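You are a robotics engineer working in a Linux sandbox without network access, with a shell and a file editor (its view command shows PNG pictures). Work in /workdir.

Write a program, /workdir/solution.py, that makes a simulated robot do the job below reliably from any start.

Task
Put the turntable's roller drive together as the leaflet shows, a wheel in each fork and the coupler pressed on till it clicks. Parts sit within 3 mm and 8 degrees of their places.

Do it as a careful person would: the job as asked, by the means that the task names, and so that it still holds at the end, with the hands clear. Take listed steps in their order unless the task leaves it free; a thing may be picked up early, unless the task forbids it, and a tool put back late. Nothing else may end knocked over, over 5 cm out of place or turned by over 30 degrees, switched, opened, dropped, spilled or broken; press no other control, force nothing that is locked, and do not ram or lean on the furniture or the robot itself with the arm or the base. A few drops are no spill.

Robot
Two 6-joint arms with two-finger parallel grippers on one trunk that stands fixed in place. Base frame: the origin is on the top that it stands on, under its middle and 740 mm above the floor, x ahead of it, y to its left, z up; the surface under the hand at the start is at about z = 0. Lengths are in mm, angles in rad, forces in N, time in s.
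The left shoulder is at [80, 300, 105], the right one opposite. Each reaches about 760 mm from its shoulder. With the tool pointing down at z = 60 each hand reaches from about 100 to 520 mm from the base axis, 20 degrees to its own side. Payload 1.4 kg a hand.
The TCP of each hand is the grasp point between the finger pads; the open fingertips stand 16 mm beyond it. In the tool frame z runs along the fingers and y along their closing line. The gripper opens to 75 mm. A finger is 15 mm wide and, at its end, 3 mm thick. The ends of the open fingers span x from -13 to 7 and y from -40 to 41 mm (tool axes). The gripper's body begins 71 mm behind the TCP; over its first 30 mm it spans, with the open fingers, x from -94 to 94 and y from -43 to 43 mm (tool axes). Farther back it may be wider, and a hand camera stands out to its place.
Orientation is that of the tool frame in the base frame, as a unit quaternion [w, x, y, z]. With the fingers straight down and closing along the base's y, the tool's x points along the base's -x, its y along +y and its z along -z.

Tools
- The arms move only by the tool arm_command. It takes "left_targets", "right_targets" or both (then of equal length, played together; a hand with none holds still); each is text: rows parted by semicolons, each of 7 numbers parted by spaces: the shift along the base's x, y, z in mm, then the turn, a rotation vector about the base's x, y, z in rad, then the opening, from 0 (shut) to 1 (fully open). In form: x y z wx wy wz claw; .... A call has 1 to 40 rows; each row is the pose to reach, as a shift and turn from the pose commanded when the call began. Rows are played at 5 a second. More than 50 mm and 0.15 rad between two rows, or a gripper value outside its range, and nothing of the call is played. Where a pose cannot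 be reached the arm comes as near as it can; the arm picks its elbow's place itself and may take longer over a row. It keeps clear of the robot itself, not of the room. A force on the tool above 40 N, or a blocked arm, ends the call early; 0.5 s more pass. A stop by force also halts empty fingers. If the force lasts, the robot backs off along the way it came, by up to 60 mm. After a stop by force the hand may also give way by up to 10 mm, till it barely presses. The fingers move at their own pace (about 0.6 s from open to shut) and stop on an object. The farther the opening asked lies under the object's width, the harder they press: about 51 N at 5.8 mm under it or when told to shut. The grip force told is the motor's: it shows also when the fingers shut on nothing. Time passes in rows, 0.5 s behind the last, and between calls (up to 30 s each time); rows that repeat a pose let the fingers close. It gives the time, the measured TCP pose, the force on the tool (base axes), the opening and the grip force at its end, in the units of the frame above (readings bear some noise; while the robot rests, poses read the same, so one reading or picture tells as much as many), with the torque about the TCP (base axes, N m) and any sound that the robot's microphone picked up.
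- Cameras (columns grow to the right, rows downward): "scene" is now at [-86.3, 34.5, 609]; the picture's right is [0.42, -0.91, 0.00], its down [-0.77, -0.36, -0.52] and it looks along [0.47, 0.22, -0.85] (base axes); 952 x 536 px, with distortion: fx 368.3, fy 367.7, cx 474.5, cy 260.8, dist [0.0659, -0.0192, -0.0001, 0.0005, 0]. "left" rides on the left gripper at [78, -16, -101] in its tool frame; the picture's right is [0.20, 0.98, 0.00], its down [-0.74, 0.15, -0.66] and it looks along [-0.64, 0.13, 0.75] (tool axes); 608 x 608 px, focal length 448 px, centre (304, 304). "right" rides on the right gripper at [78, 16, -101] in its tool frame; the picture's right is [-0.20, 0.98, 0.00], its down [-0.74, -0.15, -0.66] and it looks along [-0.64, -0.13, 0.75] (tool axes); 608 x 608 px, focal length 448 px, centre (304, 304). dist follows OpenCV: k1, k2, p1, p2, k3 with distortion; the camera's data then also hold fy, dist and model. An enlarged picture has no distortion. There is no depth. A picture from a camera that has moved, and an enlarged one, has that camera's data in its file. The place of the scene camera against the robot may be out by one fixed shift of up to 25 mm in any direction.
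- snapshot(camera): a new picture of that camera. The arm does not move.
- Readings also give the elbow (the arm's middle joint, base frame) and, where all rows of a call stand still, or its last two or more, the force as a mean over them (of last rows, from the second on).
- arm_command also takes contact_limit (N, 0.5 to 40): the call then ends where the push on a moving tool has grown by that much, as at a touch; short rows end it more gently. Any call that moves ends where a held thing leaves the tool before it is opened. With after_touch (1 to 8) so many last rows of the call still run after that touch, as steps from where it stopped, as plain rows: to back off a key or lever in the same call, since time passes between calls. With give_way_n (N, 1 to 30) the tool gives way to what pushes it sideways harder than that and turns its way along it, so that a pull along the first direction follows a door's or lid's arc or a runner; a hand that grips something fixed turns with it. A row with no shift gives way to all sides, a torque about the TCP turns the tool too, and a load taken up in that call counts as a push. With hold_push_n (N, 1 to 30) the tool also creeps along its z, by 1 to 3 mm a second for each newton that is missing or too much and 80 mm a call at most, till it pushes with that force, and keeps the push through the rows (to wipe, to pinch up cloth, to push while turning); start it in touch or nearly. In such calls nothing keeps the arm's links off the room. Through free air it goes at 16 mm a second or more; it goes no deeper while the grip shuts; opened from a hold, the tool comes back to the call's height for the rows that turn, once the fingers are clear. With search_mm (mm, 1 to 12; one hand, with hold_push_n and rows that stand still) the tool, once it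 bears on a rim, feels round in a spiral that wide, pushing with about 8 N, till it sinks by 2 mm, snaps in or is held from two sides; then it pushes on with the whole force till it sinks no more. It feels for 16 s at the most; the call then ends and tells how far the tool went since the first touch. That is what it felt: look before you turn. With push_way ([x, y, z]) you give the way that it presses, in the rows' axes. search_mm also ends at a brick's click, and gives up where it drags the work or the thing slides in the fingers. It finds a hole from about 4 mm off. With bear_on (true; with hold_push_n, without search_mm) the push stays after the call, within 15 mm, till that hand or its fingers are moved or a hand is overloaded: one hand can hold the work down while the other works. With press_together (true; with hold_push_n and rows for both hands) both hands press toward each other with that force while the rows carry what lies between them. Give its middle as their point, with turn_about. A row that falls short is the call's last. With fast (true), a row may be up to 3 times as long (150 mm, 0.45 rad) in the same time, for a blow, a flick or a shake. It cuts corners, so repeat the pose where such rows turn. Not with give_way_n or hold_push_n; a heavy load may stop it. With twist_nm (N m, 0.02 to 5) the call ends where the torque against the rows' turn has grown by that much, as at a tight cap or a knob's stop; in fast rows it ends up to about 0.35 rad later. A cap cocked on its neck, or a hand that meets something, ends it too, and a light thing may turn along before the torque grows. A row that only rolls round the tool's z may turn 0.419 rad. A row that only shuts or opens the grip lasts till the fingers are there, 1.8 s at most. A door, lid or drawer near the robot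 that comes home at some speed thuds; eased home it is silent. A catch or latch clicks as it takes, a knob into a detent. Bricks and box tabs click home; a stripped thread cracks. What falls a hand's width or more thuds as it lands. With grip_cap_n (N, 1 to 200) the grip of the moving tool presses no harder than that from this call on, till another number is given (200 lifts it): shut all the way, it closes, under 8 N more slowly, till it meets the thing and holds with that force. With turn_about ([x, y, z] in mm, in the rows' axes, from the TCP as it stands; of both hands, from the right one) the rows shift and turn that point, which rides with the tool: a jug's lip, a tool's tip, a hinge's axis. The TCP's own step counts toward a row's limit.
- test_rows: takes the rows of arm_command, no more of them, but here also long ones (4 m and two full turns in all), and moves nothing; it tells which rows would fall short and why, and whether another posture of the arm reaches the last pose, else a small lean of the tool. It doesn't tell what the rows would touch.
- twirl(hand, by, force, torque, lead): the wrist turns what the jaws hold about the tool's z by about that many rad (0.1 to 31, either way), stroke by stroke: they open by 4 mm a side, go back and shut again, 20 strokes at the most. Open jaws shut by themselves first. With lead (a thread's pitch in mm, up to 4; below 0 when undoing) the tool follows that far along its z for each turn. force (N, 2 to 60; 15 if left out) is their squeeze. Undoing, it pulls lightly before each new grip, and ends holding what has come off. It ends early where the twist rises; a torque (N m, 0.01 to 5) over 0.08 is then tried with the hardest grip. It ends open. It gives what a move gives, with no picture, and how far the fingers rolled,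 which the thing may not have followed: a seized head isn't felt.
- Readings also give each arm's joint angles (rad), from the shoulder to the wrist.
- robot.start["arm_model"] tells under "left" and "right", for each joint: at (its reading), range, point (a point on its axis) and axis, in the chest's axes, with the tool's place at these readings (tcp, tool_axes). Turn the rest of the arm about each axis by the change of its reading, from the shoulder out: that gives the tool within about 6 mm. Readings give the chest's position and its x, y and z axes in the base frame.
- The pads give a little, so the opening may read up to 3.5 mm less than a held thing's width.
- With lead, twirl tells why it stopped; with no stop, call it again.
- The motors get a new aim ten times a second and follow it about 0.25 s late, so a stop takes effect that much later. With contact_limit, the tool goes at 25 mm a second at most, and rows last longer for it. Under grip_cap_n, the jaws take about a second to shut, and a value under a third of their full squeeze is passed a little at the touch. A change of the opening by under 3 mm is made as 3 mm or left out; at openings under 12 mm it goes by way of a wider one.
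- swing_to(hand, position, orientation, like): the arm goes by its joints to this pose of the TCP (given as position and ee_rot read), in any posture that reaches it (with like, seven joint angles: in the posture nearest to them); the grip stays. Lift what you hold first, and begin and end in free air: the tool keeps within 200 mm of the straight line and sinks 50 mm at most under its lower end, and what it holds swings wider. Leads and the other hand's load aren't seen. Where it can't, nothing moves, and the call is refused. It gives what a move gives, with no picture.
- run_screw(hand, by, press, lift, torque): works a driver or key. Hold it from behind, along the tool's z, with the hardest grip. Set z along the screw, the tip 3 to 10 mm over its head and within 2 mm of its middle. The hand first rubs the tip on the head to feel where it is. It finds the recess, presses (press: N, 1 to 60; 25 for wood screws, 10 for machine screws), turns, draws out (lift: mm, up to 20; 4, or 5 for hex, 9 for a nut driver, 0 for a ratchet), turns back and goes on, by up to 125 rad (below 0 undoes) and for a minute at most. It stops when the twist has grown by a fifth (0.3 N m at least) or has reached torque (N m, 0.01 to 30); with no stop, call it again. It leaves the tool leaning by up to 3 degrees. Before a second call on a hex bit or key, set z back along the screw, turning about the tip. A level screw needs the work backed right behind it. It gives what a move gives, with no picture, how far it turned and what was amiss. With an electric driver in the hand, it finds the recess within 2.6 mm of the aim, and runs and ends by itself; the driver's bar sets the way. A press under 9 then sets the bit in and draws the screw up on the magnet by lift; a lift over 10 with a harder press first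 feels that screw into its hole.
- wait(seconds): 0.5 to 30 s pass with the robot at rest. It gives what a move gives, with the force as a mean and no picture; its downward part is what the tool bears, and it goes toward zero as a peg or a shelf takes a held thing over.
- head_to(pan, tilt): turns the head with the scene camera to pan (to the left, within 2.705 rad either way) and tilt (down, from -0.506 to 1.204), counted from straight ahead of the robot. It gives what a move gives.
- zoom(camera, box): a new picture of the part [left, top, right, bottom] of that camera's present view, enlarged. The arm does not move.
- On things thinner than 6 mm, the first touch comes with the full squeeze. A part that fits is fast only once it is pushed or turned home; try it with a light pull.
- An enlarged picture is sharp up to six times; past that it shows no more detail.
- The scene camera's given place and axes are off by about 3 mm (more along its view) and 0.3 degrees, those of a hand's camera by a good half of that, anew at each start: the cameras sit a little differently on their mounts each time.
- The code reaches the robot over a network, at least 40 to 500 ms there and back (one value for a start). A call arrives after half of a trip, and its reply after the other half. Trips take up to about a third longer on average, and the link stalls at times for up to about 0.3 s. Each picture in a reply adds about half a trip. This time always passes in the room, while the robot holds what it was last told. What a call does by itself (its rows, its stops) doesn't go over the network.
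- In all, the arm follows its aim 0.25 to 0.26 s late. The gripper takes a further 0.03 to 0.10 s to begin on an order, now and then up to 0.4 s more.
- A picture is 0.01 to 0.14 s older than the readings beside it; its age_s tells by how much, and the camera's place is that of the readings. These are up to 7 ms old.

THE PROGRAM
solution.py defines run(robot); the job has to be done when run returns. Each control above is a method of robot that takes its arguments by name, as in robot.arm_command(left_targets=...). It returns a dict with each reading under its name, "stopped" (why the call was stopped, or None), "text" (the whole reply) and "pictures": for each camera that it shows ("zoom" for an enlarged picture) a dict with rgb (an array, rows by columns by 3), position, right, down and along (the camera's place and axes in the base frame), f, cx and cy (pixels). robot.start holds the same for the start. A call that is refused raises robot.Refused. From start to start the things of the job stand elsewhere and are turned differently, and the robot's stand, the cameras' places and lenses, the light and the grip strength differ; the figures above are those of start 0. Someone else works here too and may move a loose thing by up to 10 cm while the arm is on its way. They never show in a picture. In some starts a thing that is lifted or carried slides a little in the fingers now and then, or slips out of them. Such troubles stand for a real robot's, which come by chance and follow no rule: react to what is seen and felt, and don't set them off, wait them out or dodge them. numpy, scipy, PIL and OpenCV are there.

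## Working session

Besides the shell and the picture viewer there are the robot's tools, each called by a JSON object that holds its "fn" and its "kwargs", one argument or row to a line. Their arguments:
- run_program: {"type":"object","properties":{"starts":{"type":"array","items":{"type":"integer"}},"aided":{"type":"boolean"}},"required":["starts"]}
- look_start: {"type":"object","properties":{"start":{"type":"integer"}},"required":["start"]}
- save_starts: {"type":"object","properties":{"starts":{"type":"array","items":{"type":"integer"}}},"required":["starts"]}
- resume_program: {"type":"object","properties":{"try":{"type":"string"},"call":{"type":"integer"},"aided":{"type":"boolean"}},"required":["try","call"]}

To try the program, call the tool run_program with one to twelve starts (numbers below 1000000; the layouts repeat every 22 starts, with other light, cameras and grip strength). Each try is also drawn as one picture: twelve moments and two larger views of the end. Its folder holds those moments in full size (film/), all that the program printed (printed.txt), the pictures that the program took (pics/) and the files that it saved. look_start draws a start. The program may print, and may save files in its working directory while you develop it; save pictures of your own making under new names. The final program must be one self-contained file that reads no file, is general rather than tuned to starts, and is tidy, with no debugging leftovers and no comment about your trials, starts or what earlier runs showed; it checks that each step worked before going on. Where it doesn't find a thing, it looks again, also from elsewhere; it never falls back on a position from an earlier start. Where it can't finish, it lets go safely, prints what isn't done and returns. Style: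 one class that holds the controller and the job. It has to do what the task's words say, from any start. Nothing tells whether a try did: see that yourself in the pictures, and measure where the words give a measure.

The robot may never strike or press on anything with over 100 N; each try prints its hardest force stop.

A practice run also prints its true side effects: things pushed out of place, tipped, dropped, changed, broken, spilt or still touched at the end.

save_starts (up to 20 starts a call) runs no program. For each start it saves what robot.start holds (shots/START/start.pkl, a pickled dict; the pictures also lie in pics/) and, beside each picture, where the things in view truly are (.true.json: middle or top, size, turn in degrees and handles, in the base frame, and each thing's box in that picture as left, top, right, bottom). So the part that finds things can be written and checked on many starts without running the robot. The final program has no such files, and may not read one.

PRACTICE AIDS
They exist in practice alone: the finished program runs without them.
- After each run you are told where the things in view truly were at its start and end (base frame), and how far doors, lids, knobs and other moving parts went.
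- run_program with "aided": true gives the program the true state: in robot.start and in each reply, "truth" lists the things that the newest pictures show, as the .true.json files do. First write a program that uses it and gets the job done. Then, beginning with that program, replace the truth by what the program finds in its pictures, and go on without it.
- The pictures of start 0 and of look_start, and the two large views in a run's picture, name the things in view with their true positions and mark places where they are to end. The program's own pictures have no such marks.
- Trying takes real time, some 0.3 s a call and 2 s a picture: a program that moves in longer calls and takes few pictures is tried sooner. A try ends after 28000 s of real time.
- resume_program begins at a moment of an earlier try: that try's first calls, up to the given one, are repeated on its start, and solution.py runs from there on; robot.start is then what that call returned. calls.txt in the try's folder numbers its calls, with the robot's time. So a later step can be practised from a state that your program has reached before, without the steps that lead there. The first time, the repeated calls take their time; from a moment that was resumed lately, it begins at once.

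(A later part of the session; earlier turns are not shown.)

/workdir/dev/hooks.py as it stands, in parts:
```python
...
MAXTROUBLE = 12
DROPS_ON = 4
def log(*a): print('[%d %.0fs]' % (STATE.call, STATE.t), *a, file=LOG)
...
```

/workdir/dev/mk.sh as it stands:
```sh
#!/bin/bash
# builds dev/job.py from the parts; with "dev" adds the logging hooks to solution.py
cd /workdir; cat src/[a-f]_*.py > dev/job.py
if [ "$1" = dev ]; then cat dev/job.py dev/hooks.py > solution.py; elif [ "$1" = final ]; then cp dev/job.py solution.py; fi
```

```bash
cd /workdir && cat src/c_arms.py src/d_control.py
```

```text
# ---------------------------------------------------------------- arms

JOINTS = [0, 1, 3, 4, 5, 6]
FRICTION_LAG = np.array([4.5, 10, 9, 9.5, 9, 6]) / 1000        # rad, by which a moving joint trails its command
TREMOR = FRICTION_LAG * (1, 1, -1, 1, 1, 1)
STRAIGHTEST_ELBOW = 0.3
FULL_OPENING = 75
HOVER = 50

# Obstacles are upright boxes: a pose, the half sizes, and a radius by which the box grows sideways.
MAST = [(shift(z=40), (0, 0, 40), 62), (shift(z=90), (0, 0, 17), 40), (turn("y", -8), (0, 0, 650), 22)]
ARM_BASES = [(shift(60, y), *size) for y in (300, -300) for size in (((0, 0, 115), 48), ((17, 100, 48), 19))]


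def make_arm(start, side):
    """An arm's kinematics and its state.

    A posture is its joint readings plus their estimated errors, `bias`; `trim` is added to commands against sag.
    `shunned` lists postures that the robot would not take, or in which something went wrong."""
    model, picture = start["arm_model"][side], start["pictures"][side]
    axes, chest = np.array(model["axis"])[JOINTS], np.array(start["chest position"])
    tool = frame(Rotation.from_quat(np.roll(start[side + "_ee_rot"], -1)).as_matrix(), start[side + "_position"])
    limits = np.array(model["range"])[JOINTS].T
    limits[0, 2] = STRAIGHTEST_ELBOW
    return Record(side=side, axes=axes / norm(axes, axis=1)[:, None], points=np.array(model["point"])[JOINTS] + chest,
                  zero=np.array(model["at"])[JOINTS], limits=limits, shunned=np.zeros((0, 6)),
                  tool=frame(Rotation.from_matrix(np.transpose(model["tool_axes"])).as_matrix(), model["tcp"] + chest),
                  eye=inv(tool) @ camera_pose(picture), calibrated=False,
                  bias=np.zeros(6), trim=np.array([0, -0.004, 0, 0, 0, 0]), doubt=np.eye(6) * np.radians(1.5) ** 2,
                  reading=None, command=None, push=0, width=FULL_OPENING, opening=FULL_OPENING, load=None)


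def camera_pose(picture):
    axes = np.transpose([picture["right"], picture["down"], picture["along"]])
    return frame(Rotation.from_matrix(axes).as_matrix(), picture["position"])


def links(arm, postures):
    """How each link has moved from where the arm's model has it."""
    frames = [np.eye(4)]
    for axis, point, change in zip(arm.axes, arm.points, np.transpose(postures - arm.zero)):
        rotation = Rotation.from_rotvec(np.multiply.outer(change, axis)).as_matrix()
        frames.append(frames[-1] @ frame(rotation, point - rotation @ point))
    return frames[1:]


def posture_of(arm):
    return arm.reading + arm.bias


def tool_of(arm, postures=None):
    return links(arm, posture_of(arm) if postures is None else postures)[-1] @ arm.tool


def jacobian(arm, frames, point):
    """The shift and turn of a point that rides with the tool, for a turn of each joint."""
    columns = []
    for link, axis, pivot in zip(frames, arm.axes, arm.points):
        axis = link[..., :3, :3] @ axis
        columns.append(np.concatenate([np.cross(axis, point - carry(link, pivot[None])[..., 0, :]), axis], -1))
    return np.stack(columns, -1)


def solve(arm, tools, postures=None):
    """Postures for a stack of tool poses, and by how much each falls short (a degree counts as 3.5 mm)."""
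    low, high = arm.limits + arm.bias + [[0.03], [-0.03]]
    if postures is None:
        out = carry(tools, np.array([[-44.0, 0, 0]]))[:, 0] - arm.points[0]
        bearing = np.arctan2(out[:, 1], out[:, 0])
        roll = (np.arctan2(-tools[:, 0, 1], tools[:, 1, 1]) - bearing + np.pi) % (2 * np.pi) - np.pi
        postures = np.c_[-bearing, np.tile([0.5, 1.5, 1.1, np.pi / 2], (len(tools), 1)), roll]
    scale = np.r_[1, 1, 1, 200, 200, 200]
    for _ in range(15):
        postures = np.clip(postures, low, high)
        frames = links(arm, postures)
        now = frames[-1] @ arm.tool
        miss = difference(tools, now) * scale
        if np.abs(miss).max() < 0.02:
            break
        slopes = jacobian(arm, frames, now[:, :3, 3]) * scale[:, None]
        back = np.swapaxes(slopes, 1, 2)
        step = np.linalg.solve(back @ slopes + 10 * np.eye(6), back @ miss[..., None])[..., 0]
        postures = postures + step / np.maximum(1, np.abs(step).max(1, keepdims=True) / 0.5)
    return np.clip(postures, low, high), norm(miss, axis=1)


def miss_of(arm, goal, leeway):
    """How far the pinch is from its goal, in units of the leeway along the tool's axes."""
    pinch = tool_of(arm) @ PINCH
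    miss = difference(goal @ PINCH, pinch)
    return np.hypot(norm(miss[:3] @ pinch[:3, :3] / leeway), norm(miss[3:]) / 0.06)


def arm_spheres(arm, postures):
    """Spheres that cover the gripper's body, its camera, the wrist and the forearm: centres and radii."""
    frames = links(arm, postures)
    hand = np.array([(x, y, -86, 26) for x in (-72, -44, -16) for y in (-24, 24)]
                    + [(-44, 0, -125, 33), (-44, 0, -165, 33), (30, 0, -108, 14), (*arm.eye[:3, 3], 19)])
    forearm = arm.points[2] + np.outer([0.2, 0.45, 0.7, 1], arm.points[3] - arm.points[2])
    centres = [carry(frames[5] @ arm.tool, hand[:, :3]), carry(frames[3], arm.points[4:5] + 20 * arm.axes[4]),
               carry(frames[2], forearm)]
    return np.concatenate(centres, -2), np.r_[hand[:, 3], 42, 70, 60, 50, 42]


def finger_points(opening):
    """Points along the fingers' edges, in the tool's frame."""
    corners = np.vstack(fingers(opening))
    return np.unique(np.vstack([corners] + [piece[-4:] * share + piece[-8:-4] * (1 - share)
                                            for piece in fingers(opening) for share in (0.33, 0.67)]), axis=0)


def gaps(points, obstacles):
    """Each point's distance from the nearest obstacle."""
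    nearest = np.inf
    for pose, half, radius in obstacles:
        beyond = np.maximum(np.abs((points - pose[:3, 3]) @ pose[:3, :3]) - half, 0)
        sideways = np.maximum(np.hypot(beyond[..., 0], beyond[..., 1]) - radius, 0)
        nearest = np.minimum(nearest, np.hypot(sideways, beyond[..., 2]))
    return nearest


def skew(kind, held):
    """By how many degrees a part, posed in the tool's frame, is turned from the way in which it is best held.

    A wheel's twist between the pads counts double."""
    if kind is WHEEL:
        return np.hypot(90 - angle(held[..., 2, 0]), 2 * (90 - angle(held[..., 1, 0])))
    return angle(-held[..., 2, 2])


def nearness(postures, others):
    """For each posture, how many of the others lie close to it."""
    return np.exp(-(((postures[..., None, :] - others) / (0.2, 0.2, 0.2, 0.2, 0.2, 0.4)) ** 2).sum(-1)).sum(-1)


def lean(tools):
    return angle(-tools[..., 2, 2])


STEPS = [(GUIDE, 0), (WHEEL, 0), (WHEEL, 1), (WHEEL, 2), (COUPLER, 0)]
MOST_SKEW = 17
MOST_PUSH = 31


class Assembler:
    """The controller and the job. A step that goes wrong raises RuntimeError and is tried afresh."""

    def __init__(self, robot):
        self.robot = robot
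        self.arms = [make_arm(robot.start, side) for side in ("left", "right")]
        self.main = self.arms[0]
        self.white = {camera: white_of(camera, picture) for camera, picture in robot.start["pictures"].items()}
        self.scene_error = np.eye(4)
        self.plinth = self.leaflet = None
        self.guide = shift(z=13)            # the seated guide's pose in the plinth's frame
        self.seated = set()                 # the steps whose parts were seen in their places
        self.bare = np.zeros(TABLE_GRID.shape[:2], np.uint8)    # where the last search saw bare table
        self.clicked = self.unsure = False
        self.setbacks = 0
        self.read(robot.start)

    # ------------------------------------------------------------ moving

    def read(self, reply):
        for arm in self.arms:
            arm.reading = np.array(reply[arm.side + "_joint angles"])[JOINTS]
            arm.width, arm.push = reply[arm.side + "_grip_width"], reply[arm.side + "_wrist_force"][2]
        for sound in re.findall("snap|click|pop", str(reply.get("heard"))):
            self.clicked = sound != "pop"

    def rows_for(self, arm, steps):
        text = "; ".join(" ".join(f"{value:.5f}" for value in (*step, arm.opening / FULL_OPENING)) for step in steps)
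        return {arm.side + "_targets": text}

    def steps_to(self, arm, commands):
        """Rows count from the last command. When that is not known, a swing on the spot sets it anew."""
        if arm.command is None:
            here, arm.command = tool_of(arm, arm.reading), arm.reading
            with suppress(self.robot.Refused):
                self.read(self.robot.swing_to(
                    hand=arm.side, position=here[:3, 3].tolist(), like=np.insert(arm.reading, 2, 0).tolist(),
                    orientation=np.roll(Rotation.from_matrix(here[:3, :3]).as_quat(), 1).tolist()))
        return difference(tool_of(arm, commands), tool_of(arm, arm.command))

    def send(self, arm, steps, end, **options):
        """Plays rows up to the command `end`, and checks that the arm got there with what it held."""
        reply = self.robot.arm_command(**self.rows_for(arm, steps), **options)
        self.read(reply)
        trouble = reply["stopped"] or ("out of reach" if "out of reach" in reply["text"] else None)
        arm.command = None if trouble else end
        if trouble:
            self.read(self.robot.wait(seconds=1))
        if arm.load and arm.width < arm.load.kind.width - 8:
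            name, arm.load, arm.command = arm.load.kind.name, None, None
            raise RuntimeError(f"the {name} slipped out of the fingers")
        if trouble:
            raise RuntimeError(f"the {arm.side} arm was stopped: {trouble}")

    def drive(self, arm, postures):
        """Commands these postures, one a row."""
        for first in range(0, len(postures), 40):
            commands = postures[first:first + 40] - arm.bias + arm.trim
            self.send(arm, self.steps_to(arm, commands), commands[-1])

    def allowed(self, arm, postures):
        """Asks the robot how many of these postures it would take, before it keeps clear of itself."""
        steps = self.steps_to(arm, postures - arm.bias + arm.trim)
        short = re.search(r"short: row (\d+)", self.robot.test_rows(**self.rows_for(arm, steps))["text"])
        return int(short[1]) - 1 if short else len(postures)

    def follow(self, arm, postures, pace=12):
        """Moves through the postures at `pace` mm a row. Each joint's command leads it by what friction holds back."""
        path = [posture_of(arm)]
        for posture in postures:
            step = difference(tool_of(arm, posture), tool_of(arm, path[-1]))
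            rows = max(norm(step[:3]) / pace, norm(step[3:]) / 0.08, np.abs(posture - path[-1]).max() / 0.08)
            path += list(np.linspace(path[-1], posture, int(rows) + 2)[1:])
        self.drive(arm, path[1:] + np.clip(np.diff(path, axis=0) / 0.001, -1, 1) * FRICTION_LAG)

    def posture_for(self, arm, goal):
        postures, short = solve(arm, goal[None], posture_of(arm)[None])
        if short[0] > 10:
            raise RuntimeError(f"the {arm.side} arm cannot reach its goal")
        return postures[0]

    def ease(self, arm, goal):
        """A slow, short move with a slight tremor that dies away, so that friction leaves no joint short of its aim.

        Returns what the joints still lack."""
        end = self.posture_for(arm, goal)
        rows = min(int(norm((goal - tool_of(arm))[:3, 3]) / 0.8) + 1, 29)
        path = np.vstack([np.linspace(posture_of(arm), end, rows + 1)[1:], np.tile(end, (11, 1))])
        tremor = np.outer(np.r_[np.ones(rows), np.linspace(1, 0.1, 10), 0] * (-1) ** np.arange(rows + 11), TREMOR)
        size = next((size for size in (2.8, 1.6) if self.allowed(arm, path + size * tremor) == len(path)), 1)
        self.drive(arm, path + size * tremor)
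        return end - posture_of(arm)

    def reach(self, arm, goal, leeway):
        """A straight move through free air, eased in if the readings put the pinch outside the leeway of its goal."""
        if miss_of(arm, goal, (4, 4, 4)) > 1:
            self.follow(arm, [self.posture_for(arm, goal)])
        if arm.push > 8 and (tool_of(arm) - goal)[2, 3] > 4:
            raise RuntimeError(f"something is in the way of the {arm.side} hand")
        if miss_of(arm, goal, leeway) > 1:
            lack = self.ease(arm, goal)
            arm.trim = np.clip(arm.trim + 0.5 * lack, -0.02, 0.02)

    def rise(self, arm, height):
        self.follow(arm, solve(arm, shift(z=[height]) @ tool_of(arm), posture_of(arm)[None])[0])

    def grip(self, arm, opening, **options):
        arm.opening = opening
        self.send(arm, np.zeros((2, 6)), arm.command, **options)

    # ------------------------------------------------------------ planning

    def crowding(self, arm, postures, opening, passing=False):
        """How near the arm comes to things in each posture: 0 with room to spare, 1 in touch."""
        tips = finger_points(opening)
        obstacles = MAST + ARM_BASES + [(shift(z=22 * passing - 500), (2000, 2000, 500), 0)]
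        if self.plinth is not None:
            base = shift(*self.plinth[:2, 3]) @ turn("z", heading(self.plinth))
            obstacles += [(base, (115, 115, FLOOR), 0), (base, (0, 0, FLOOR + 25), 12)]
            obstacles += [(base, (0, 0, FLOOR + 22), 110), (base, (0, 0, FLOOR + 34), 20)] * passing
        if self.leaflet is not None:
            obstacles.append((self.leaflet @ turn("y", 30) @ shift(60, 0, 152), (65, 215, 157), 0))
        for other in self.arms:
            if other is not arm:
                obstacles += [(shift(*centre), (0, 0, radius + 12), radius + 12)
                              for centre, radius in zip(*arm_spheres(other, posture_of(other)))]
        if arm.load and passing:
            tips = np.vstack([tips, carry(arm.load.held, np.vstack(solids_of(arm.load.kind))[::7])])
        centres, radii = arm_spheres(arm, postures)
        margins = 16 if passing else np.interp(tips[:, 2], (-30, 10), (12, 2))
        return np.maximum((1 - gaps(carry(tool_of(arm, postures), tips), obstacles) / margins).max(1),
                          (1 - (gaps(centres, obstacles) - radii) / 26).max(1)).clip(0)

    def rate(self, arm, tools, opening, hover=HOVER):
        """How awkward it is to come down on each tool pose (infinite if impossible), and the postures above them."""
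        low, short = solve(arm, tools)
        high, short_above = solve(arm, shift(z=hover) @ tools, low)
        costs = np.full(len(tools), np.inf)
        fine = (short < 0.5) & (short_above < 10)
        if fine.any():
            low = low[fine]
            play = np.abs(low[:, None] - arm.bias - arm.limits).min((1, 2))
            crowd = self.crowding(arm, np.vstack([low, high[fine]]), opening).reshape(2, -1).max(0)
            cost = lean(tools[fine]) ** 2 / 20 + 60 * crowd ** 2 + 200 * (0.2 - play).clip(0) + low[:, 5] ** 2
            cost += 40 * np.maximum(nearness(low, arm.shunned), nearness(high[fine], arm.shunned))
            costs[fine] = np.where((crowd < 0.62) & (play > 0.06), cost, np.inf)
        return costs, high

    def routes(self, arm, goal):
        """Routes to a posture, which rise and draw the hand in by several amounts, and their costs."""
        ends = np.array([posture_of(arm), goal])
        tools = tool_of(arm, ends)
        out = carry(tools, np.array([[-44.0, 0, -165]]))[:, 0] - arm.points[0]
        radii = norm(out[:, :2], axis=1)
        routes = []
        for extra, radius, rolls in product((0, 20, 45, 75), (1000, 320, 250, 200, 160), ((0, 1), (0, 0), (1, 1))):
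            up = shift(z=np.maximum(tools[:, 2, 3], tools[:, 2, 3].min() + extra) - tools[:, 2, 3]) @ tools
            inward = np.minimum(radius / radii - 1, 0)
            routes.append(np.vstack([up, shift(*(out[:, :2] * inward[:, None]).T) @ up]))
        count = len(routes)
        vias = solve(arm, np.vstack(routes), np.tile(ends, (2 * count, 1)))[0].reshape(count, 4, 6)
        vias[1::3, 3, 5], vias[2::3, 2, 5] = vias[1::3, 2, 5], vias[2::3, 3, 5]
        corners = np.concatenate([np.tile(ends, (count, 1, 1)), vias], 1)[:, [0, 2, 4, 5, 3, 1]]
        shares = np.r_[np.linspace(0, 1, 3)[1:], np.linspace(1, 2, 7)[1:], np.linspace(2, 3, 13)[1:],
                       np.linspace(3, 4, 7)[1:], np.linspace(4, 5, 3)[1:]]
        blend = np.array([np.interp(shares, range(6), row) for row in np.eye(6)]).T
        paths = (blend @ corners).reshape(-1, 6)
        poses = tool_of(arm, paths)
        poses[:, 2, 3] = (tool_of(arm, corners.reshape(-1, 6))[:, 2, 3].reshape(count, 6) @ blend.T).ravel()
        paths = solve(arm, poses, paths)[0].reshape(count, -1, 6)
        crowd = self.crowding(arm, paths[:, 1:-2].reshape(-1, 6), arm.width, passing=True).reshape(count, -1).max(1)
        length = np.abs(np.diff(corners, axis=1)) @ (1, 1, 1, 0.5, 0.5, 0.3)
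        return paths, np.where(crowd < 0.85, length.sum(1) + 12 * crowd ** 2, np.inf)

    def travel(self, arm, goal, beyond=()):
        """Goes to a posture if the robot allows a route, and then the postures `beyond`; tells whether it did."""
        paths, costs = self.routes(arm, goal)
        costs += 4 * nearness(paths, arm.shunned).max(1)
        while np.isfinite(costs).any():
            path = paths[np.argmin(costs)]
            taken = self.allowed(arm, np.vstack([path, *beyond]))
            if taken == len(path) + len(beyond):
                route = [posture_of(arm)]
                for posture in path:
                    if np.abs(posture - route[-1]).max() > 0.04:
                        route.append(posture)
                self.follow(arm, route[1:-1] + [goal], pace=18 if arm.load else 35)
                return True
            if taken >= len(path) - 1:
                break
            costs[nearness(paths, path[taken]).max(1) > 0.8] = np.inf
        return False

    def visit(self, arm, tools, hover=HOVER, extra=0):
        """Travels to above the least awkward of the tool poses that the robot would go down to; returns which it is."""
        costs, postures = self.rate(arm, tools, arm.width, hover)
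        costs, lows = costs + extra, solve(arm, tools, postures)[0]
        around = shift([0, 0, 2, -2, 0, 0], [0, 0, 0, 0, 2, -2], [hover / 2, hover / 4, -2, -2, -2, -2])
        for _ in range(min(40, np.isfinite(costs).sum())):
            best = np.argmin(costs)
            lead = 1.3 * FRICTION_LAG * np.sign(lows[best] - postures[best])
            beyond = solve(arm, around @ tools[best], np.tile(lows[best], (6, 1)))[0] + lead
            if self.travel(arm, postures[best], [*beyond, lows[best] + TREMOR, lows[best] - TREMOR] if hover else ()):
                return best
            arm.shunned = np.vstack([arm.shunned, lows[best]])
            costs += 40 * nearness(lows, lows[best])
            costs[best] = np.inf
        raise RuntimeError(f"the {arm.side} arm has no clear posture for its next step")

    def park(self, arm, bearing=15):
        """Draws the hand in, on a bearing in degrees that counts outward from straight ahead."""
        spot = shift(*arm.points[0, :2]) @ turn("z", [bearing * np.sign(arm.points[0, 1])]) @ shift(170, 0, 125)
        goal = solve(arm, spot @ DOWN)[0][0]
        if np.abs(goal - posture_of(arm)).max() > 0.1 and not self.travel(arm, goal):
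            raise RuntimeError(f"the {arm.side} arm has no clear way back")
```

```bash
cd /workdir && cat src/e_seeing.py
```

```text
    # ------------------------------------------------------------ looking

    def picture(self, arm=None, box=None):
        """A view from an arm's camera, in which its fingers count as hiding things, or else from the scene camera."""
        camera = arm.side if arm else "scene"
        reply = self.robot.zoom(camera=camera, box=box) if box else self.robot.snapshot(camera=camera)
        picture = reply["pictures"]["zoom" if box else camera]
        if not arm:
            return make_view(picture, self.scene_error @ camera_pose(picture), self.white[camera])
        view = make_view(picture, tool_of(arm) @ arm.eye, self.white[camera])
        view = without(view, [block((-40, 40), (19, 40), (50,))], view.camera, 0)
        return without(view, fingers(arm.width), tool_of(arm)) if arm.calibrated else view

    def close_up(self, view, arm, place, radius):
        """An enlarged view of what lies within the radius of a place in the view."""
        size = np.array(view.hidden.shape[::-1])
        half = np.clip(radius * magnification(view, shift(*place)), size[1] / 12, size[1] / 2) * size / size[1]
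        middle = project(view, place) - view.middle
        middle = middle * (1 + view.bulge * (middle ** 2).sum() / view.focal ** 2) + view.middle
        middle = np.clip(middle, half, size - half)
        return self.picture(arm, [int(value) for value in (*(middle - half), *(middle + half))])

    def calibrate(self, arm):
        """Finds where the hand's camera truly sits, from its view of the open fingers."""
        tool, view = tool_of(arm), self.picture(arm)
        views = [view, self.close_up(view, arm, carry(tool, np.array([[-5.0, 0, 0]]))[0], 50)]
        seen, support = fit(views, Record(skin=[("black", fingers(arm.width))]), tool, 2, 0.1, reach=4)
        if support < 0.4:
            raise RuntimeError(f"the {arm.side} camera does not make out the fingers")
        arm.eye, arm.calibrated = inv(seen) @ tool @ arm.eye, True

    def learn(self, arm, pose, too_high, spread):
        """Corrects the joint readings by a thing that is known to lie level; returns the correction for its pose.

        `spread` tells how exactly its height (mm) and its slopes about its own x and y (degrees) were measured."""
        before = tool_of(arm)
        slopes = jacobian(arm, links(arm, posture_of(arm)), pose[:3, 3])
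        slopes = np.vstack([slopes[2], pose[:3, :2].T @ slopes[3:]])
        miss = np.r_[-too_high, pose[:3, :2].T @ np.cross(pose[:3, 2], (0, 0, 1))]
        doubt = arm.doubt + np.eye(6) * np.radians(0.1) ** 2
        noise = np.diag(np.r_[spread[0], np.radians(spread[1:])] ** 2)
        gain = doubt @ slopes.T @ inv(slopes @ doubt @ slopes.T + noise)
        arm.bias, arm.doubt = arm.bias + gain @ miss, doubt - gain @ slopes @ doubt
        return tool_of(arm) @ inv(before)

    def see_plinth(self, arm, search=False):
        """Measures the plinth, and the guide on it, with the hand's camera; returns the view."""
        view = self.picture(arm)
        bare = without(view, solids_of(arm.load.kind), tool_of(arm) @ arm.load.held, 3) if arm.load else view
        pose, support = (self.plinth, 0) if search else fit([bare], PLINTH, self.plinth, 4, 1.5, reach=4)
        if support < 0.55:
            trials = match(bare, PLINTH, shift(z=np.arange(-15, 16, 5)) @ self.plinth, 40, 2.5)[:3]
            pose, support = best_of(fit([bare], PLINTH, trial, 8, 4, reach=8) for trial in trials)
            if support < 0.45:
                self.plinth = None
                raise RuntimeError("the plinth is not where it was seen")
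        correction = self.learn(arm, pose, pose[2, 3] - FLOOR, (0.3, 0.15, 0.15))
        view.camera = bare.camera = correction @ view.camera
        self.plinth = correction @ pose
        return view

    def supports(self, view):
        """The plinth's top and the table, each with a view in which all else is hidden, the seated parts too."""
        if self.leaflet is not None:
            view = without(view, solids_of(LEAFLET), self.leaflet, 8)
        for seat in self.plinth @ self.guide @ FORKS[self.filled()]:
            view = without(view, [lathe((14, -12), (14, 12))], seat, 2)
        top = shadow(view, solids_of(PLINTH)[2:], self.plinth)
        return [(FLOOR, Record(**{**vars(view), "hidden": view.hidden | (1 - top)})),
                (0, Record(**{**vars(view), "hidden": view.hidden | top}))]

    def spot(self, kind, view, arm=None, near=None):
        """The pose of a loose part of that kind in the view, or None."""
        places = [place for level, part in self.supports(view)
                  for place in blobs(part, kind, level)[:2 if level else 4]]
        if near is not None:
            places = sorted((place for place in places if norm(place[:2] - near[:2]) < 150),
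                            key=lambda place: norm(place[:2] - near[:2]))
            places.append(np.r_[near[:2], 10 + FLOOR * (near[2] > FLOOR)])
        for place in places:
            close = self.close_up(view, arm, place, kind.reach + 20)
            pose, support = recognise(close, kind, place, place[2] - 10)
            taken = self.plinth @ self.guide @ FORKS[self.filled()] if kind is WHEEL else []
            if support > kind.enough and all(norm((pose - seat)[:2, 3]) > 24 for seat in taken):
                return pose
        return None

    def survey(self, pan):
        """The scene camera's view, with the head turned that far toward the working arm's side."""
        self.read(self.robot.head_to(pan=pan * np.sign(self.main.points[0, 1]), tilt=1.05))
        return self.picture()

    def lookouts(self):
        """Views, and the arms that take them. The working hand goes wherever the most table is still unseen."""
        arm, other = sorted(self.arms, key=lambda arm: arm is not self.main)
        span = norm(TABLE_GRID[..., :2] - arm.points[0, :2], axis=-1)
        open_ground = gaps(TABLE_GRID, ARM_BASES + MAST + [
            (self.plinth, (115, 115, 50), 15), (self.leaflet @ shift(200), (200, 210, 50), 15)]) > 0
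        bare = self.bare = np.zeros_like(self.bare)
        for count in range(10):
            if count or self.setbacks:
                view = self.picture(arm)
                bare |= bare_table(view, 380)
                yield view, arm
            self.park(other, -45 if count % 6 > 2 else 15)
            for pan in (0.3, -0.55, 0.9) if count % 3 == 0 else (0.3,):
                view = self.survey(pan)
                bare |= bare_table(view)
                yield view, None
            table = cv2.fillConvexPoly(bare * 0, cv2.convexHull(cv2.findNonZero(np.uint8(room_in(bare) > 30))), 1)
            worth = cv2.GaussianBlur(np.float32(open_ground * table * (1 - bare)), (0, 0), 45 / CELL)
            worth *= (room_in(table) > 70) * (span > 120) * (span < 450)
            worth /= 400 + norm(TABLE_GRID[..., :2] - tool_of(arm)[:2, 3], axis=-1)
            place = TABLE_GRID.reshape(-1, 3)[worth.argmax()]
            open_ground &= norm(TABLE_GRID - place, axis=-1) > 80
            with suppress(RuntimeError):
                self.look_at(arm, place[:2])

    def look_at(self, arm, place):
        """Brings the hand to where its camera looks down on a place."""
        aside = np.array([0, -70, 70])
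        tools = pairs(shift(*place, 130) @ turn("z", np.arange(0, 360, 15)), shift(-20, aside) @ DOWN)
        self.visit(arm, tools, 0, np.tile(np.abs(aside) / 3, 24))

    def find_plinth(self):
        """Finds the plinth and the leaflet behind it, and has the nearer arm take a close look."""
        for bearing, pan in product((None, 15, -45), (0.3, -0.3)):
            for arm in self.arms if bearing is not None else ():
                self.park(arm, bearing)
            view = self.survey(pan)
            trials = [pose for y in (-280, 0, 280) for pose in
                      match(view, PLINTH, shift(300, y, FLOOR) @ turn("z", np.arange(0, 90, 9)), 150, 6)[:2]]
            pose, support = best_of(fit([view], PLINTH, trial, 25, (0.3, 0.3, 8), reach=8) for trial in trials)
            if support > 0.55:
                break
        else:
            raise RuntimeError("the plinth is not to be seen")
        drop = shift(z=FLOOR - pose[2, 3])
        self.scene_error, view.camera, pose = drop @ self.scene_error, drop @ view.camera, drop @ pose
        bare = without(view, solids_of(PLINTH), pose, 5)
        behind = shift(pose[0, 3] + 190, pose[1, 3]) @ turn("z", np.arange(-60, 61, 6))
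        trials = [trial for y in (-80, 40, 160) for trial in match(bare, LEAFLET, shift(y=y) @ behind, 66, 6)[:2]]
        self.leaflet, _ = best_of(fit([bare], LEAFLET, trial, (10, 30, 0.5), (0.3, 0.3, 5), 8) for trial in trials)
        self.plinth = pose = pose @ turn("z", 90 * round((heading(self.leaflet) - heading(pose)) / 90))
        arm = self.main = min(self.arms, key=lambda arm: norm(arm.points[0, :2] - pose[:2, 3]))
        self.look_at(arm, pose[:2, 3])
        if not arm.calibrated:
            self.calibrate(arm)
        self.see_plinth(arm, search=True)
        slip = shift(*(self.plinth - pose)[:2, 3])
        self.scene_error, self.leaflet = slip @ self.scene_error, slip @ self.leaflet

    def find(self, kind):
        """Looks for a loose part, with the scene camera and then with the hands' cameras."""
        for view, arm in self.lookouts():
            pose = self.spot(kind, view, arm)
            if pose is not None:
                ray, height = pose[:3, 3] - view.camera[:3, 3], underside(kind, pose)
                return shift(*(ray * (FLOOR * (height > FLOOR / 2) - height) / ray[2])) @ pose
        raise RuntimeError(f"no loose {kind.name} is to be seen")
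```

```bash
cd /workdir && cat src/f_job.py
```

```text
    # ------------------------------------------------------------ handling

    def seats(self, kind, number):
        """The poses that a part may end in."""
        if kind is WHEEL:
            return self.plinth @ self.guide @ FORKS[number] @ kind.likeness
        return self.plinth @ (shift(z=13) if kind is GUIDE else shift(z=23) @ turn("z", -90)) @ kind.likeness

    def fittings(self):
        """The boss and the parts that are seated round it, as obstacles."""
        floor = self.plinth @ self.guide @ shift(z=-13)
        obstacles = [(floor, (0, 0, 10), 14)] + [(floor @ third @ shift(80), (5, 0, 22), 11)
                                                 for third in THIRDS[self.filled()]]
        if (GUIDE.name, 0) in self.seated:
            obstacles += [(floor, (0, 0, 16), 20)] + [(floor @ third @ shift(x), half, 0) for third in THIRDS
                                                      for x, half in ((45, (27, 6, 7)), (80, (10, 13, 15)))]
        return obstacles

    def grasps(self, arm, kind, pose, seats):
        """Ways to grasp a part: the tool's poses, and what each costs apart from getting there.

        A part that lies badly on the plinth may be taken as it is, to be righted on the open table."""
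        twists = turn("z", np.arange(-45, 46, 15) if kind is WHEEL else [0])
        holds = pairs(pairs(turn(kind.axis, np.arange(0, 360, 10)), twists), turn("y", np.arange(-180, 180, 7.5)))
        tools = pose @ holds @ DOWN @ inv(PINCH)
        tools = tools[(lean(tools) < 48) & (np.abs(tools[:, 2, 1]) < 0.37)]
        tips = carry(tools, finger_points(kind.width + 12))[..., 2].min(1)
        lift = (underside(kind, pose) + kind.tip_floor - tips).clip(0)
        tools, lift = shift(z=lift[lift < 5]) @ tools[lift < 5], lift[lift < 5]
        skews = skew(kind, inv(tools) @ pose)
        cramp = (4 - gaps(carry(tools, finger_points(kind.width + 12)), self.fittings()).min(1)).clip(0)
        askew = np.minimum(skews ** 2 / 20, 60 if underside(kind, pose) > FLOOR / 2 else np.inf)
        onward = np.full(len(tools), 50.0)
        if arm is self.main and skews.min(initial=90) < MOST_SKEW:
            square = skews < MOST_SKEW
            costs = self.rate(arm, pairs(seats, inv(pose) @ tools[square]), kind.width)[0]
            onward[square] = np.minimum(costs.reshape(len(seats), -1).min(0), 50)
        return tools, 3 * lift + 8 * cramp ** 2 + askew + 40 * np.abs(tools[:, 2, 1]) + onward

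    def bother(self, arm, kind, pose, seats):
        """The cost of the arm's best grasp of a part."""
        tools, costs = self.grasps(arm, kind, pose, seats)
        return (costs + self.rate(arm, tools, kind.width + 12)[0]).min(initial=np.inf)

    def descend(self, arm, aim, stages):
        """Comes down toward the tool pose that `aim` measures anew after each move, and returns that pose.

        A stage is a height over the pose and the leeway allowed there."""
        goal = aim()
        for height, leeway in stages:
            for attempt in range(10):
                if miss_of(arm, shift(z=height) @ goal, leeway) < 1 + attempt / 8:
                    break
                self.reach(arm, shift(z=height) @ goal, leeway)
                goal = aim()
            else:
                raise RuntimeError("the hand does not come to its mark")
        return goal

    def settle(self, arm, kind, pose):
        """Puts a part's measured pose into its usual form, and learns from it if it lies plainly on the table."""
        if kind is WHEEL:
            pose = squared(pose, (0, 0, 1))
        if angle(pose[2, 2]) < 9 and abs(underside(kind, pose)) < 20:
            pose = self.learn(arm, pose, underside(kind, pose), kind.spread) @ pose
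        return pose

    def pick(self, arm, kind, pose, seats):
        """Grasps the part that was seen at that pose, and lifts it."""
        if not arm.calibrated:
            self.calibrate(arm)
        self.grip(arm, kind.width + 13)
        for stay in (0, 8, 20, 60, 500):
            pose = shift(z=max(0, -underside(kind, pose))) @ pose
            tools, costs = self.grasps(arm, kind, pose, seats)
            change = np.abs(solve(arm, shift(z=HOVER) @ tools)[0] - posture_of(arm))
            best = self.visit(arm, tools, extra=costs + 2 * change[:, 5] + stay * (change.max(1) > 0.2))
            if stay and change[best].max() <= 0.2:
                break
            view = self.picture(arm)
            pose = self.spot(kind, view, arm, near=pose[:3, 3])
            if pose is None:
                raise RuntimeError(f"the {kind.name} is no longer where it was seen")
            pose = self.settle(arm, kind, pose)
        else:
            raise RuntimeError(f"the hand does not come over the {kind.name}")
        hold = inv(pose) @ tools[best]

        def aim():
            nonlocal pose
            view.camera = tool_of(arm) @ arm.eye
            pose, support = fit([self.close_up(view, arm, pose[:3, 3], kind.reach + 10)], kind, pose, 3, 2)
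            if support < kind.enough - 0.08:
                raise RuntimeError(f"the {kind.name} is no longer where it was seen")
            pose = self.settle(arm, kind, pose)
            return pose @ hold

        self.descend(arm, aim, ((22, (4, 4, 5)), (0, (1.8, 2.5, 1.3))))
        held = inv(tool_of(arm)) @ pose
        self.grip(arm, 0, grip_cap_n=kind.squeeze)
        if abs(arm.width - kind.width + 1) > 4:
            raise RuntimeError(f"the fingers did not close on the {kind.name}")
        arm.load = Record(kind=kind, held=shift(y=-held[1, 3]) @ held, source=tool_of(arm))
        self.rise(arm, 42)
        self.see_load(arm, view)

    def see_load(self, arm, view):
        """Measures how the part now lies in the fingers; returns the enlarged view of it."""
        kind, tool = arm.load.kind, tool_of(arm)
        view.camera = tool @ arm.eye
        pose = tool @ arm.load.held
        close = self.close_up(view, arm, pose[:3, 3], kind.reach + 12)
        best = fit([close], kind, pose, 0.5, 0.7, reach=0.6)
        if best[1] < 0.9:
            wider = fit([close], kind, pose, (2, 0.3, 2) if kind is WHEEL else 2, 3, reach=2)
            best = wider if wider[1] > best[1] + 0.04 else best
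        if best[1] < 0.7:
            turns = pairs(turn("y", [-20, 0, 20]), turn("z", [-15, 0, 15] if kind is WHEEL else [0]))
            trials = tool @ pairs(shift(*block((-4, 0, 4), (0,), (-3, 0, 3, 6)).T) @ PINCH, turns)
            trials = match(close, kind, trials @ inv(PINCH) @ arm.load.held, 0, 2)[:5]
            wider = best_of(fit([close], kind, trial, 3, 8) for trial in trials)
            best = wider if wider[1] > best[1] + 0.04 else best
        if best[1] < kind.enough - 0.1:
            raise RuntimeError(f"the {kind.name} is not to be made out in the fingers")
        arm.load.held = inv(tool) @ best[0]
        if kind is WHEEL:
            arm.load.held = squared(arm.load.held, (0, 0, -1))
        return close

    def release(self, arm):
        """Opens the fingers a little and rises clear."""
        opening, arm.load = arm.load.kind.width + 10, None
        self.grip(arm, opening)
        self.rise(arm, 48)

    def set_down(self, arm):
        """Stands the held part, as upright as the arm allows, on a bare spot that suits the main arm.

        Failing that, it goes back to where it was taken from."""
        kind, held = arm.load.kind, arm.load.held
        room = room_in(self.bare | bare_table(self.survey(0.3)) | bare_table(self.survey(-0.3)))[::10, ::10]
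        spots = TABLE_GRID[::10, ::10]
        main_span, span = (norm(spots[..., :2] - one.points[0, :2], axis=-1) for one in (self.main, arm))
        fuss = (np.abs(main_span - 330) / 6 + (span - 470).clip(0) / 2 + (200 - span).clip(0) / 2
                + norm(spots[..., :2] - tool_of(arm)[:2, 3], axis=-1) / 15 + (kind.reach + 70 - room).clip(0) / 2
                + (280 - norm(spots, axis=-1)).clip(0) / 2)
        fuss[room < kind.reach + 25] = np.inf
        order = np.argsort(fuss, axis=None)[:30]
        poses = pairs(shift(*spots.reshape(-1, 3)[order].T), turn("z", np.arange(0, 360, 30)))
        onward = self.rate(self.main, shift(z=-underside(kind, np.eye(4))) @ poses @ DOWN @ inv(PINCH), kind.width + 12)
        onward = np.minimum(onward[0], 150).reshape(len(order), -1)
        onward = np.minimum(onward, np.roll(onward, 6, 1)) if kind is WHEEL else np.tile(onward.min(1)[:, None], 12)
        tilts = np.arange(-180, 180, 7.5)
        holds = inv(held) @ PINCH @ turn("y", tilts) @ inv(PINCH)
        useful = lean(holds) <= min(lean(inv(held)) + 0.1, 50)
        lift = -np.minimum(underside(kind, holds @ held), carry(holds, finger_points(kind.width))[..., 2].min(1) - 2)
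        tools = pairs(poses, (shift(z=lift) @ holds)[useful])
        costs = np.add.outer(onward + fuss.ravel()[order, None], tilts[useful] ** 2 / 9)
        try:
            goal = tools[self.visit(arm, tools, 40, costs.ravel())]
        except RuntimeError:
            goal = arm.load.source
            self.visit(arm, shift(z=[10]) @ goal, 30)
        self.reach(arm, shift(z=10) @ goal, (3, 3, 3))
        self.follow(arm, solve(arm, shift(z=[-3]) @ goal, posture_of(arm)[None])[0], pace=4)
        self.release(arm)

    def fetch(self, kind, seats):
        """Ends with a part of that kind held squarely in the main hand, by way of the table if need be."""
        for _ in range(5):
            pose = self.find(kind)
            if kind is WHEEL:
                pose = squared(pose, (0, 0, 1))
            self.park(next(arm for arm in self.arms if arm is not self.main))
            arm = min(self.arms, key=lambda arm: self.bother(arm, kind, pose, seats) + 20 * (arm is not self.main))
            if arm is not self.main:
                self.park(self.main)
            self.pick(arm, kind, pose, seats)
            if arm is self.main and skew(kind, arm.load.held) < MOST_SKEW:
                return
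            self.set_down(arm)
            self.park(arm)
        raise RuntimeError(f"the {kind.name} does not come squarely into the hand")

    def see_guide(self, views, forks):
        """Measures how the guide, with wheels in these forks, lies in the dish, where it may have turned."""
        whole = Record(skin=[("brown", solids_of(GUIDE) + placed(FORKS[forks], solids_of(WHEEL)[:1]))])

        def measure(guess):
            return fit(views, whole, guess, (1.5, 1.5, 0.001), (0.001, 0.001, 3), reach=4)

        pose, support = measure(self.plinth @ self.guide)
        if support < 0.7:
            trials = match(views[0], whole, self.plinth @ self.guide @ turn("z", np.arange(-57, 60, 3)), 0, 2)
            pose, support = best_of([(pose, support), *map(measure, trials[:2])])
        if support < 0.42 or norm((pose - self.plinth)[:2, 3]) > 4:
            self.seated.discard((GUIDE.name, 0))
            raise RuntimeError("the roller guide is not where it was put")
        self.guide = inv(self.plinth) @ pose

    def insert(self, kind, number):
        """Brings the held part to its seat and lets go of it there."""
        arm, self.unsure = self.main, True
        which = self.visit(arm, self.seats(kind, number) @ inv(arm.load.held))

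        def aim():
            view = self.see_plinth(arm)
            close = self.see_load(arm, view)
            if kind is WHEEL:
                views = [without(part, solids_of(kind), tool_of(arm) @ arm.load.held) for part in (view, close)]
                self.see_guide(views, self.filled())
            return self.seats(kind, number)[which] @ inv(arm.load.held)

        brink = kind.stages[-1][0]
        for x, y in ((0, 0), (0, 0), (0.8, 0), (-0.8, 0), (0, 0.8), (0, -0.8)):
            goal = self.descend(arm, lambda: aim() @ shift(x, y), kind.stages[-1:] if x or y else kind.stages)
            stop = max(0, FLOOR + FORK_TOP - (goal @ FINGERTIP)[2, 3]) if kind is WHEEL else 0
            if self.sinks(arm, goal, brink - 8, 2.5) and self.sinks(arm, goal, stop, max(2.2, 3.5 - stop)):
                if kind is WHEEL:
                    self.square_guide(arm, shift(z=stop) @ goal)
                if kind is not COUPLER or self.press(arm, goal):
                    return self.release(arm)
            self.follow(arm, [self.posture_for(arm, shift(z=brink + 1) @ goal)])
        raise RuntimeError(f"the {kind.name} does not go into its place")

    def sinks(self, arm, goal, height, leeway):
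        """Eases the hand down to a height over the goal, and tells whether it got there."""
        self.ease(arm, shift(z=height) @ goal)
        return (tool_of(arm) - goal)[2, 3] < height + leeway

    def square_guide(self, arm, goal):
        """Turns a guide that has strayed back to its place, by the wheel that is still held in its fork."""
        if abs(heading(self.guide)) > 2.5:
            back = turn("z", -np.clip(heading(self.guide), -12, 12))
            self.ease(arm, self.plinth @ back @ inv(self.plinth) @ goal)
            self.guide = back @ self.guide

    def press(self, arm, goal):
        """Pushes the coupler down, a little harder each time, then takes the push off; tells whether it clicked."""
        self.clicked = False
        postures = solve(arm, shift(z=-np.arange(0, 70, 1.5)) @ goal, np.tile(posture_of(arm), (47, 1)))[0]
        for row in range(2, len(postures), 2):
            self.drive(arm, postures[row - 1:row + 1])
            if self.clicked or arm.push > MOST_PUSH:
                break
        self.drive(arm, postures[row::-2])
        return self.clicked

    def check(self, kind, number):
        """Tells, by a look from where the hand is, whether the guide or a wheel sits in its place."""
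        arm = self.main
        view = self.see_plinth(arm)
        if kind is WHEEL:
            self.see_guide([view], sorted({*self.filled(), number}))
        seat = self.seats(kind, number)[0]
        close = self.close_up(view, arm, seat[:3, 3], kind.reach + 15)
        pose, support = fit([close], kind, seat, (0.5, 0.2, 3) if kind is WHEEL else 2, 3)
        off = inv(seat) @ pose
        self.seated.discard((kind.name, number))
        if support < 0.42 or norm(off[:3, 3] + (0, 0, 0.7)) > 2.6 or max(skew(kind, DOWN @ off), abs(heading(off))) > 7:
            return False
        if kind is GUIDE:
            self.guide = shift(z=13) @ turn("z", heading(off))
        self.seated.add((kind.name, number))
        return True

    def inspect(self, kind, number):
        """Tells whether the guide or a wheel sits in its place, with a second look from the side if need be."""
        turns = np.arange(0, 360, 15)
        for aside in (0, 90):
            tools = shift(z=60) @ self.seats(kind, number)[0] @ turn("z", turns) @ DOWN @ inv(PINCH)
            self.visit(self.main, tools, 0, np.abs((turns - aside + 90) % 180 - 90))
            if self.check(kind, number):
                return True
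        return False

    def withdraw(self):
        """Raises the hands from wherever they were stopped. A coupler that has clicked home stays there."""
        for arm in self.arms:
            if arm.load and arm.load.kind is COUPLER and self.clicked:
                self.release(arm)
            if tool_of(arm)[2, 3] < 100:
                self.rise(arm, min(50, 110 - tool_of(arm)[2, 3]))

    def empty_hands(self):
        for arm in self.arms:
            if arm.load:
                self.set_down(arm)

    # ------------------------------------------------------------ the job

    def filled(self):
        return [number for number in range(3) if (WHEEL.name, number) in self.seated]

    def undone(self):
        return [(kind, number) for kind, number in STEPS
                if not (self.clicked if kind is COUPLER else (kind.name, number) in self.seated)]

    def next_step(self):
        """Fits the next part or, when all are on, looks the wheels over once more; tells whether the job is done."""
        self.withdraw()
        if self.plinth is None:
            self.find_plinth()
        self.empty_hands()
        if not self.undone():
            return all(self.inspect(WHEEL, number) for number in range(3))
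        kind, number = self.undone()[0]
        if kind is COUPLER or not (self.unsure and self.inspect(kind, number)):
            self.unsure = False
            self.fetch(kind, self.seats(kind, number))
            self.insert(kind, number)
            if kind is not COUPLER and not self.check(kind, number):
                raise RuntimeError(f"the {kind.name} does not sit in its place")
        self.unsure = False
        return False

    def run(self):
        troubles = (RuntimeError, self.robot.Refused)
        for arm in self.arms:
            with suppress(*troubles):
                self.park(arm, np.degrees(-arm.reading[0]) * np.sign(arm.points[0, 1]))
        for _ in range(40):
            try:
                if self.setbacks > 7 or self.next_step():
                    break
                self.setbacks = 0
                for arm in self.arms:
                    arm.shunned = arm.shunned[:0]
            except troubles as trouble:
                print(f"Trying again, as {trouble}.")
                self.setbacks += 1
                for arm in self.arms:
                    arm.shunned = np.vstack([arm.shunned, posture_of(arm)])
        for step in (self.withdraw, self.empty_hands, lambda: self.park(self.main), lambda: self.park(self.main, 50)):
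            with suppress(*troubles):
                step()
        for kind, number in self.undone():
            print(f"Not done: the {kind.name} {number + 1} is not in its place.")


def run(robot):
    Assembler(robot).run()
```

```bash
cd /workdir && sed -i 's/^DROPS_ON = 4/DROPS_ON = 0/' dev/hooks.py && dev/mk.sh final && cp solution.py dev/final_034.py && python -m py_compile solution.py && wc solution.py && sed -n 108,118p src/a_geometry.py && sed -n 108,135p solution.py
```

```text
 1288  8320 68290 solution.py
FINGERTIP = shift(z=16)
LOBE = np.vstack([block((0,), (-2.5, 2.5), (10, 17.8)), block((15,), (-4.8, 4.8), (10, 17.8))])
STUB = lathe((2.25, 5.3), (2.25, 10.25), (1.95, 10.55), sides=16)

# A kind of thing: `skin` lists its solids by tone, `blob` gives the radii of its core and of the ring of
# background round it, `rests` the ways in which it can lie (the usual one first), `likeness` the turns that
# leave it the same, and `stages` the heights and leeways at which it is lined up over its seat.
# A part's origin is where the fingers pinch it.
GUIDE = Record(
    name="roller guide", width=39.9, squeeze=25, axis="z", tone="brown", blob=(19, 34), enough=0.6, likeness=THIRDS,
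    reach=90, tip_floor=9.5, spread=(0.5, 0.3, 0.3), stages=((32, (3, 3, 3)), (19, (1.2, 1.2, 2))),
FINGERTIP = shift(z=16)
LOBE = np.vstack([block((0,), (-2.5, 2.5), (10, 17.8)), block((15,), (-4.8, 4.8), (10, 17.8))])
STUB = lathe((2.25, 5.3), (2.25, 10.25), (1.95, 10.55), sides=16)

# A kind of thing: `skin` lists its solids by tone, `blob` gives the radii of its core and of the ring of
# background round it, `rests` the ways in which it can lie (the usual one first), `likeness` the turns that
# leave it the same, and `stages` the heights and leeways at which it is lined up over its seat.
# A part's origin is where the fingers pinch it.
GUIDE = Record(
    name="roller guide", width=39.9, squeeze=25, axis="z", tone="brown", blob=(19, 34), enough=0.6, likeness=THIRDS,
    reach=90, tip_floor=9.5, spread=(0.5, 0.3, 0.3), stages=((32, (3, 3, 3)), (19, (1.2, 1.2, 2))),
    skin=[("brown", placed(shift(z=-13), [lathe((19.85, 0), (19.85, 15.45), (19.35, 15.95))]
                          + placed(THIRDS, guide_arm())))],
    rests=[turn("z", np.arange(0, 120, 5))])
WHEEL = Record(
    name="wheel", width=22, squeeze=25, axis="x", tone="black", blob=(7, 22), enough=0.6, likeness=turn("z", [0, 180]),
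    reach=12, tip_floor=2.5, spread=(1.2, 90, 2), stages=((26, (2.5, 2.5, 3)), (16.5, (0.45, 1.2, 1.6))),
    skin=[("black", placed(turn("y", 90), [lathe((10, -5.32), (11, -4.32), (11, 4.32), (10, 5.32))])),
          ("cream", placed(turn("y", 90), [STUB])), ("cream", placed(turn("y", -90), [STUB]))],
    rests=[turn("z", np.arange(0, 180, 20)), turn("z", np.arange(0, 360, 30)) @ turn("y", 56)])
COUPLER = Record(
    name="coupler", width=34, squeeze=45, axis="z", tone="yellow", blob=(13, 30), enough=0.45, likeness=THIRDS,
    reach=18, tip_floor=2, spread=(1.2, 2, 2), stages=((22, (2.5, 2.5, 3)), (12.5, (0.55, 0.55, 1.6))),
    skin=[("gold", placed(shift(z=-7), [lathe((16.7, 0), (17, .3), (17, 10.7), (16.7, 11))]
                          + placed(THIRDS, [LOBE]))),
          ("relief", placed(shift(z=-7) @ THIRDS, [LOBE[1::2] * (1.015, 1.05, 0.985)]))],
    rests=[turn("z", np.arange(0, 120, 15)), turn("z", np.arange(0, 120, 15)) @ DOWN,
           *np.split(pairs(turn("z", np.arange(0, 360, 18)) @ turn("y", 90), turn("z", np.arange(0, 120, 15))), 4)])
```

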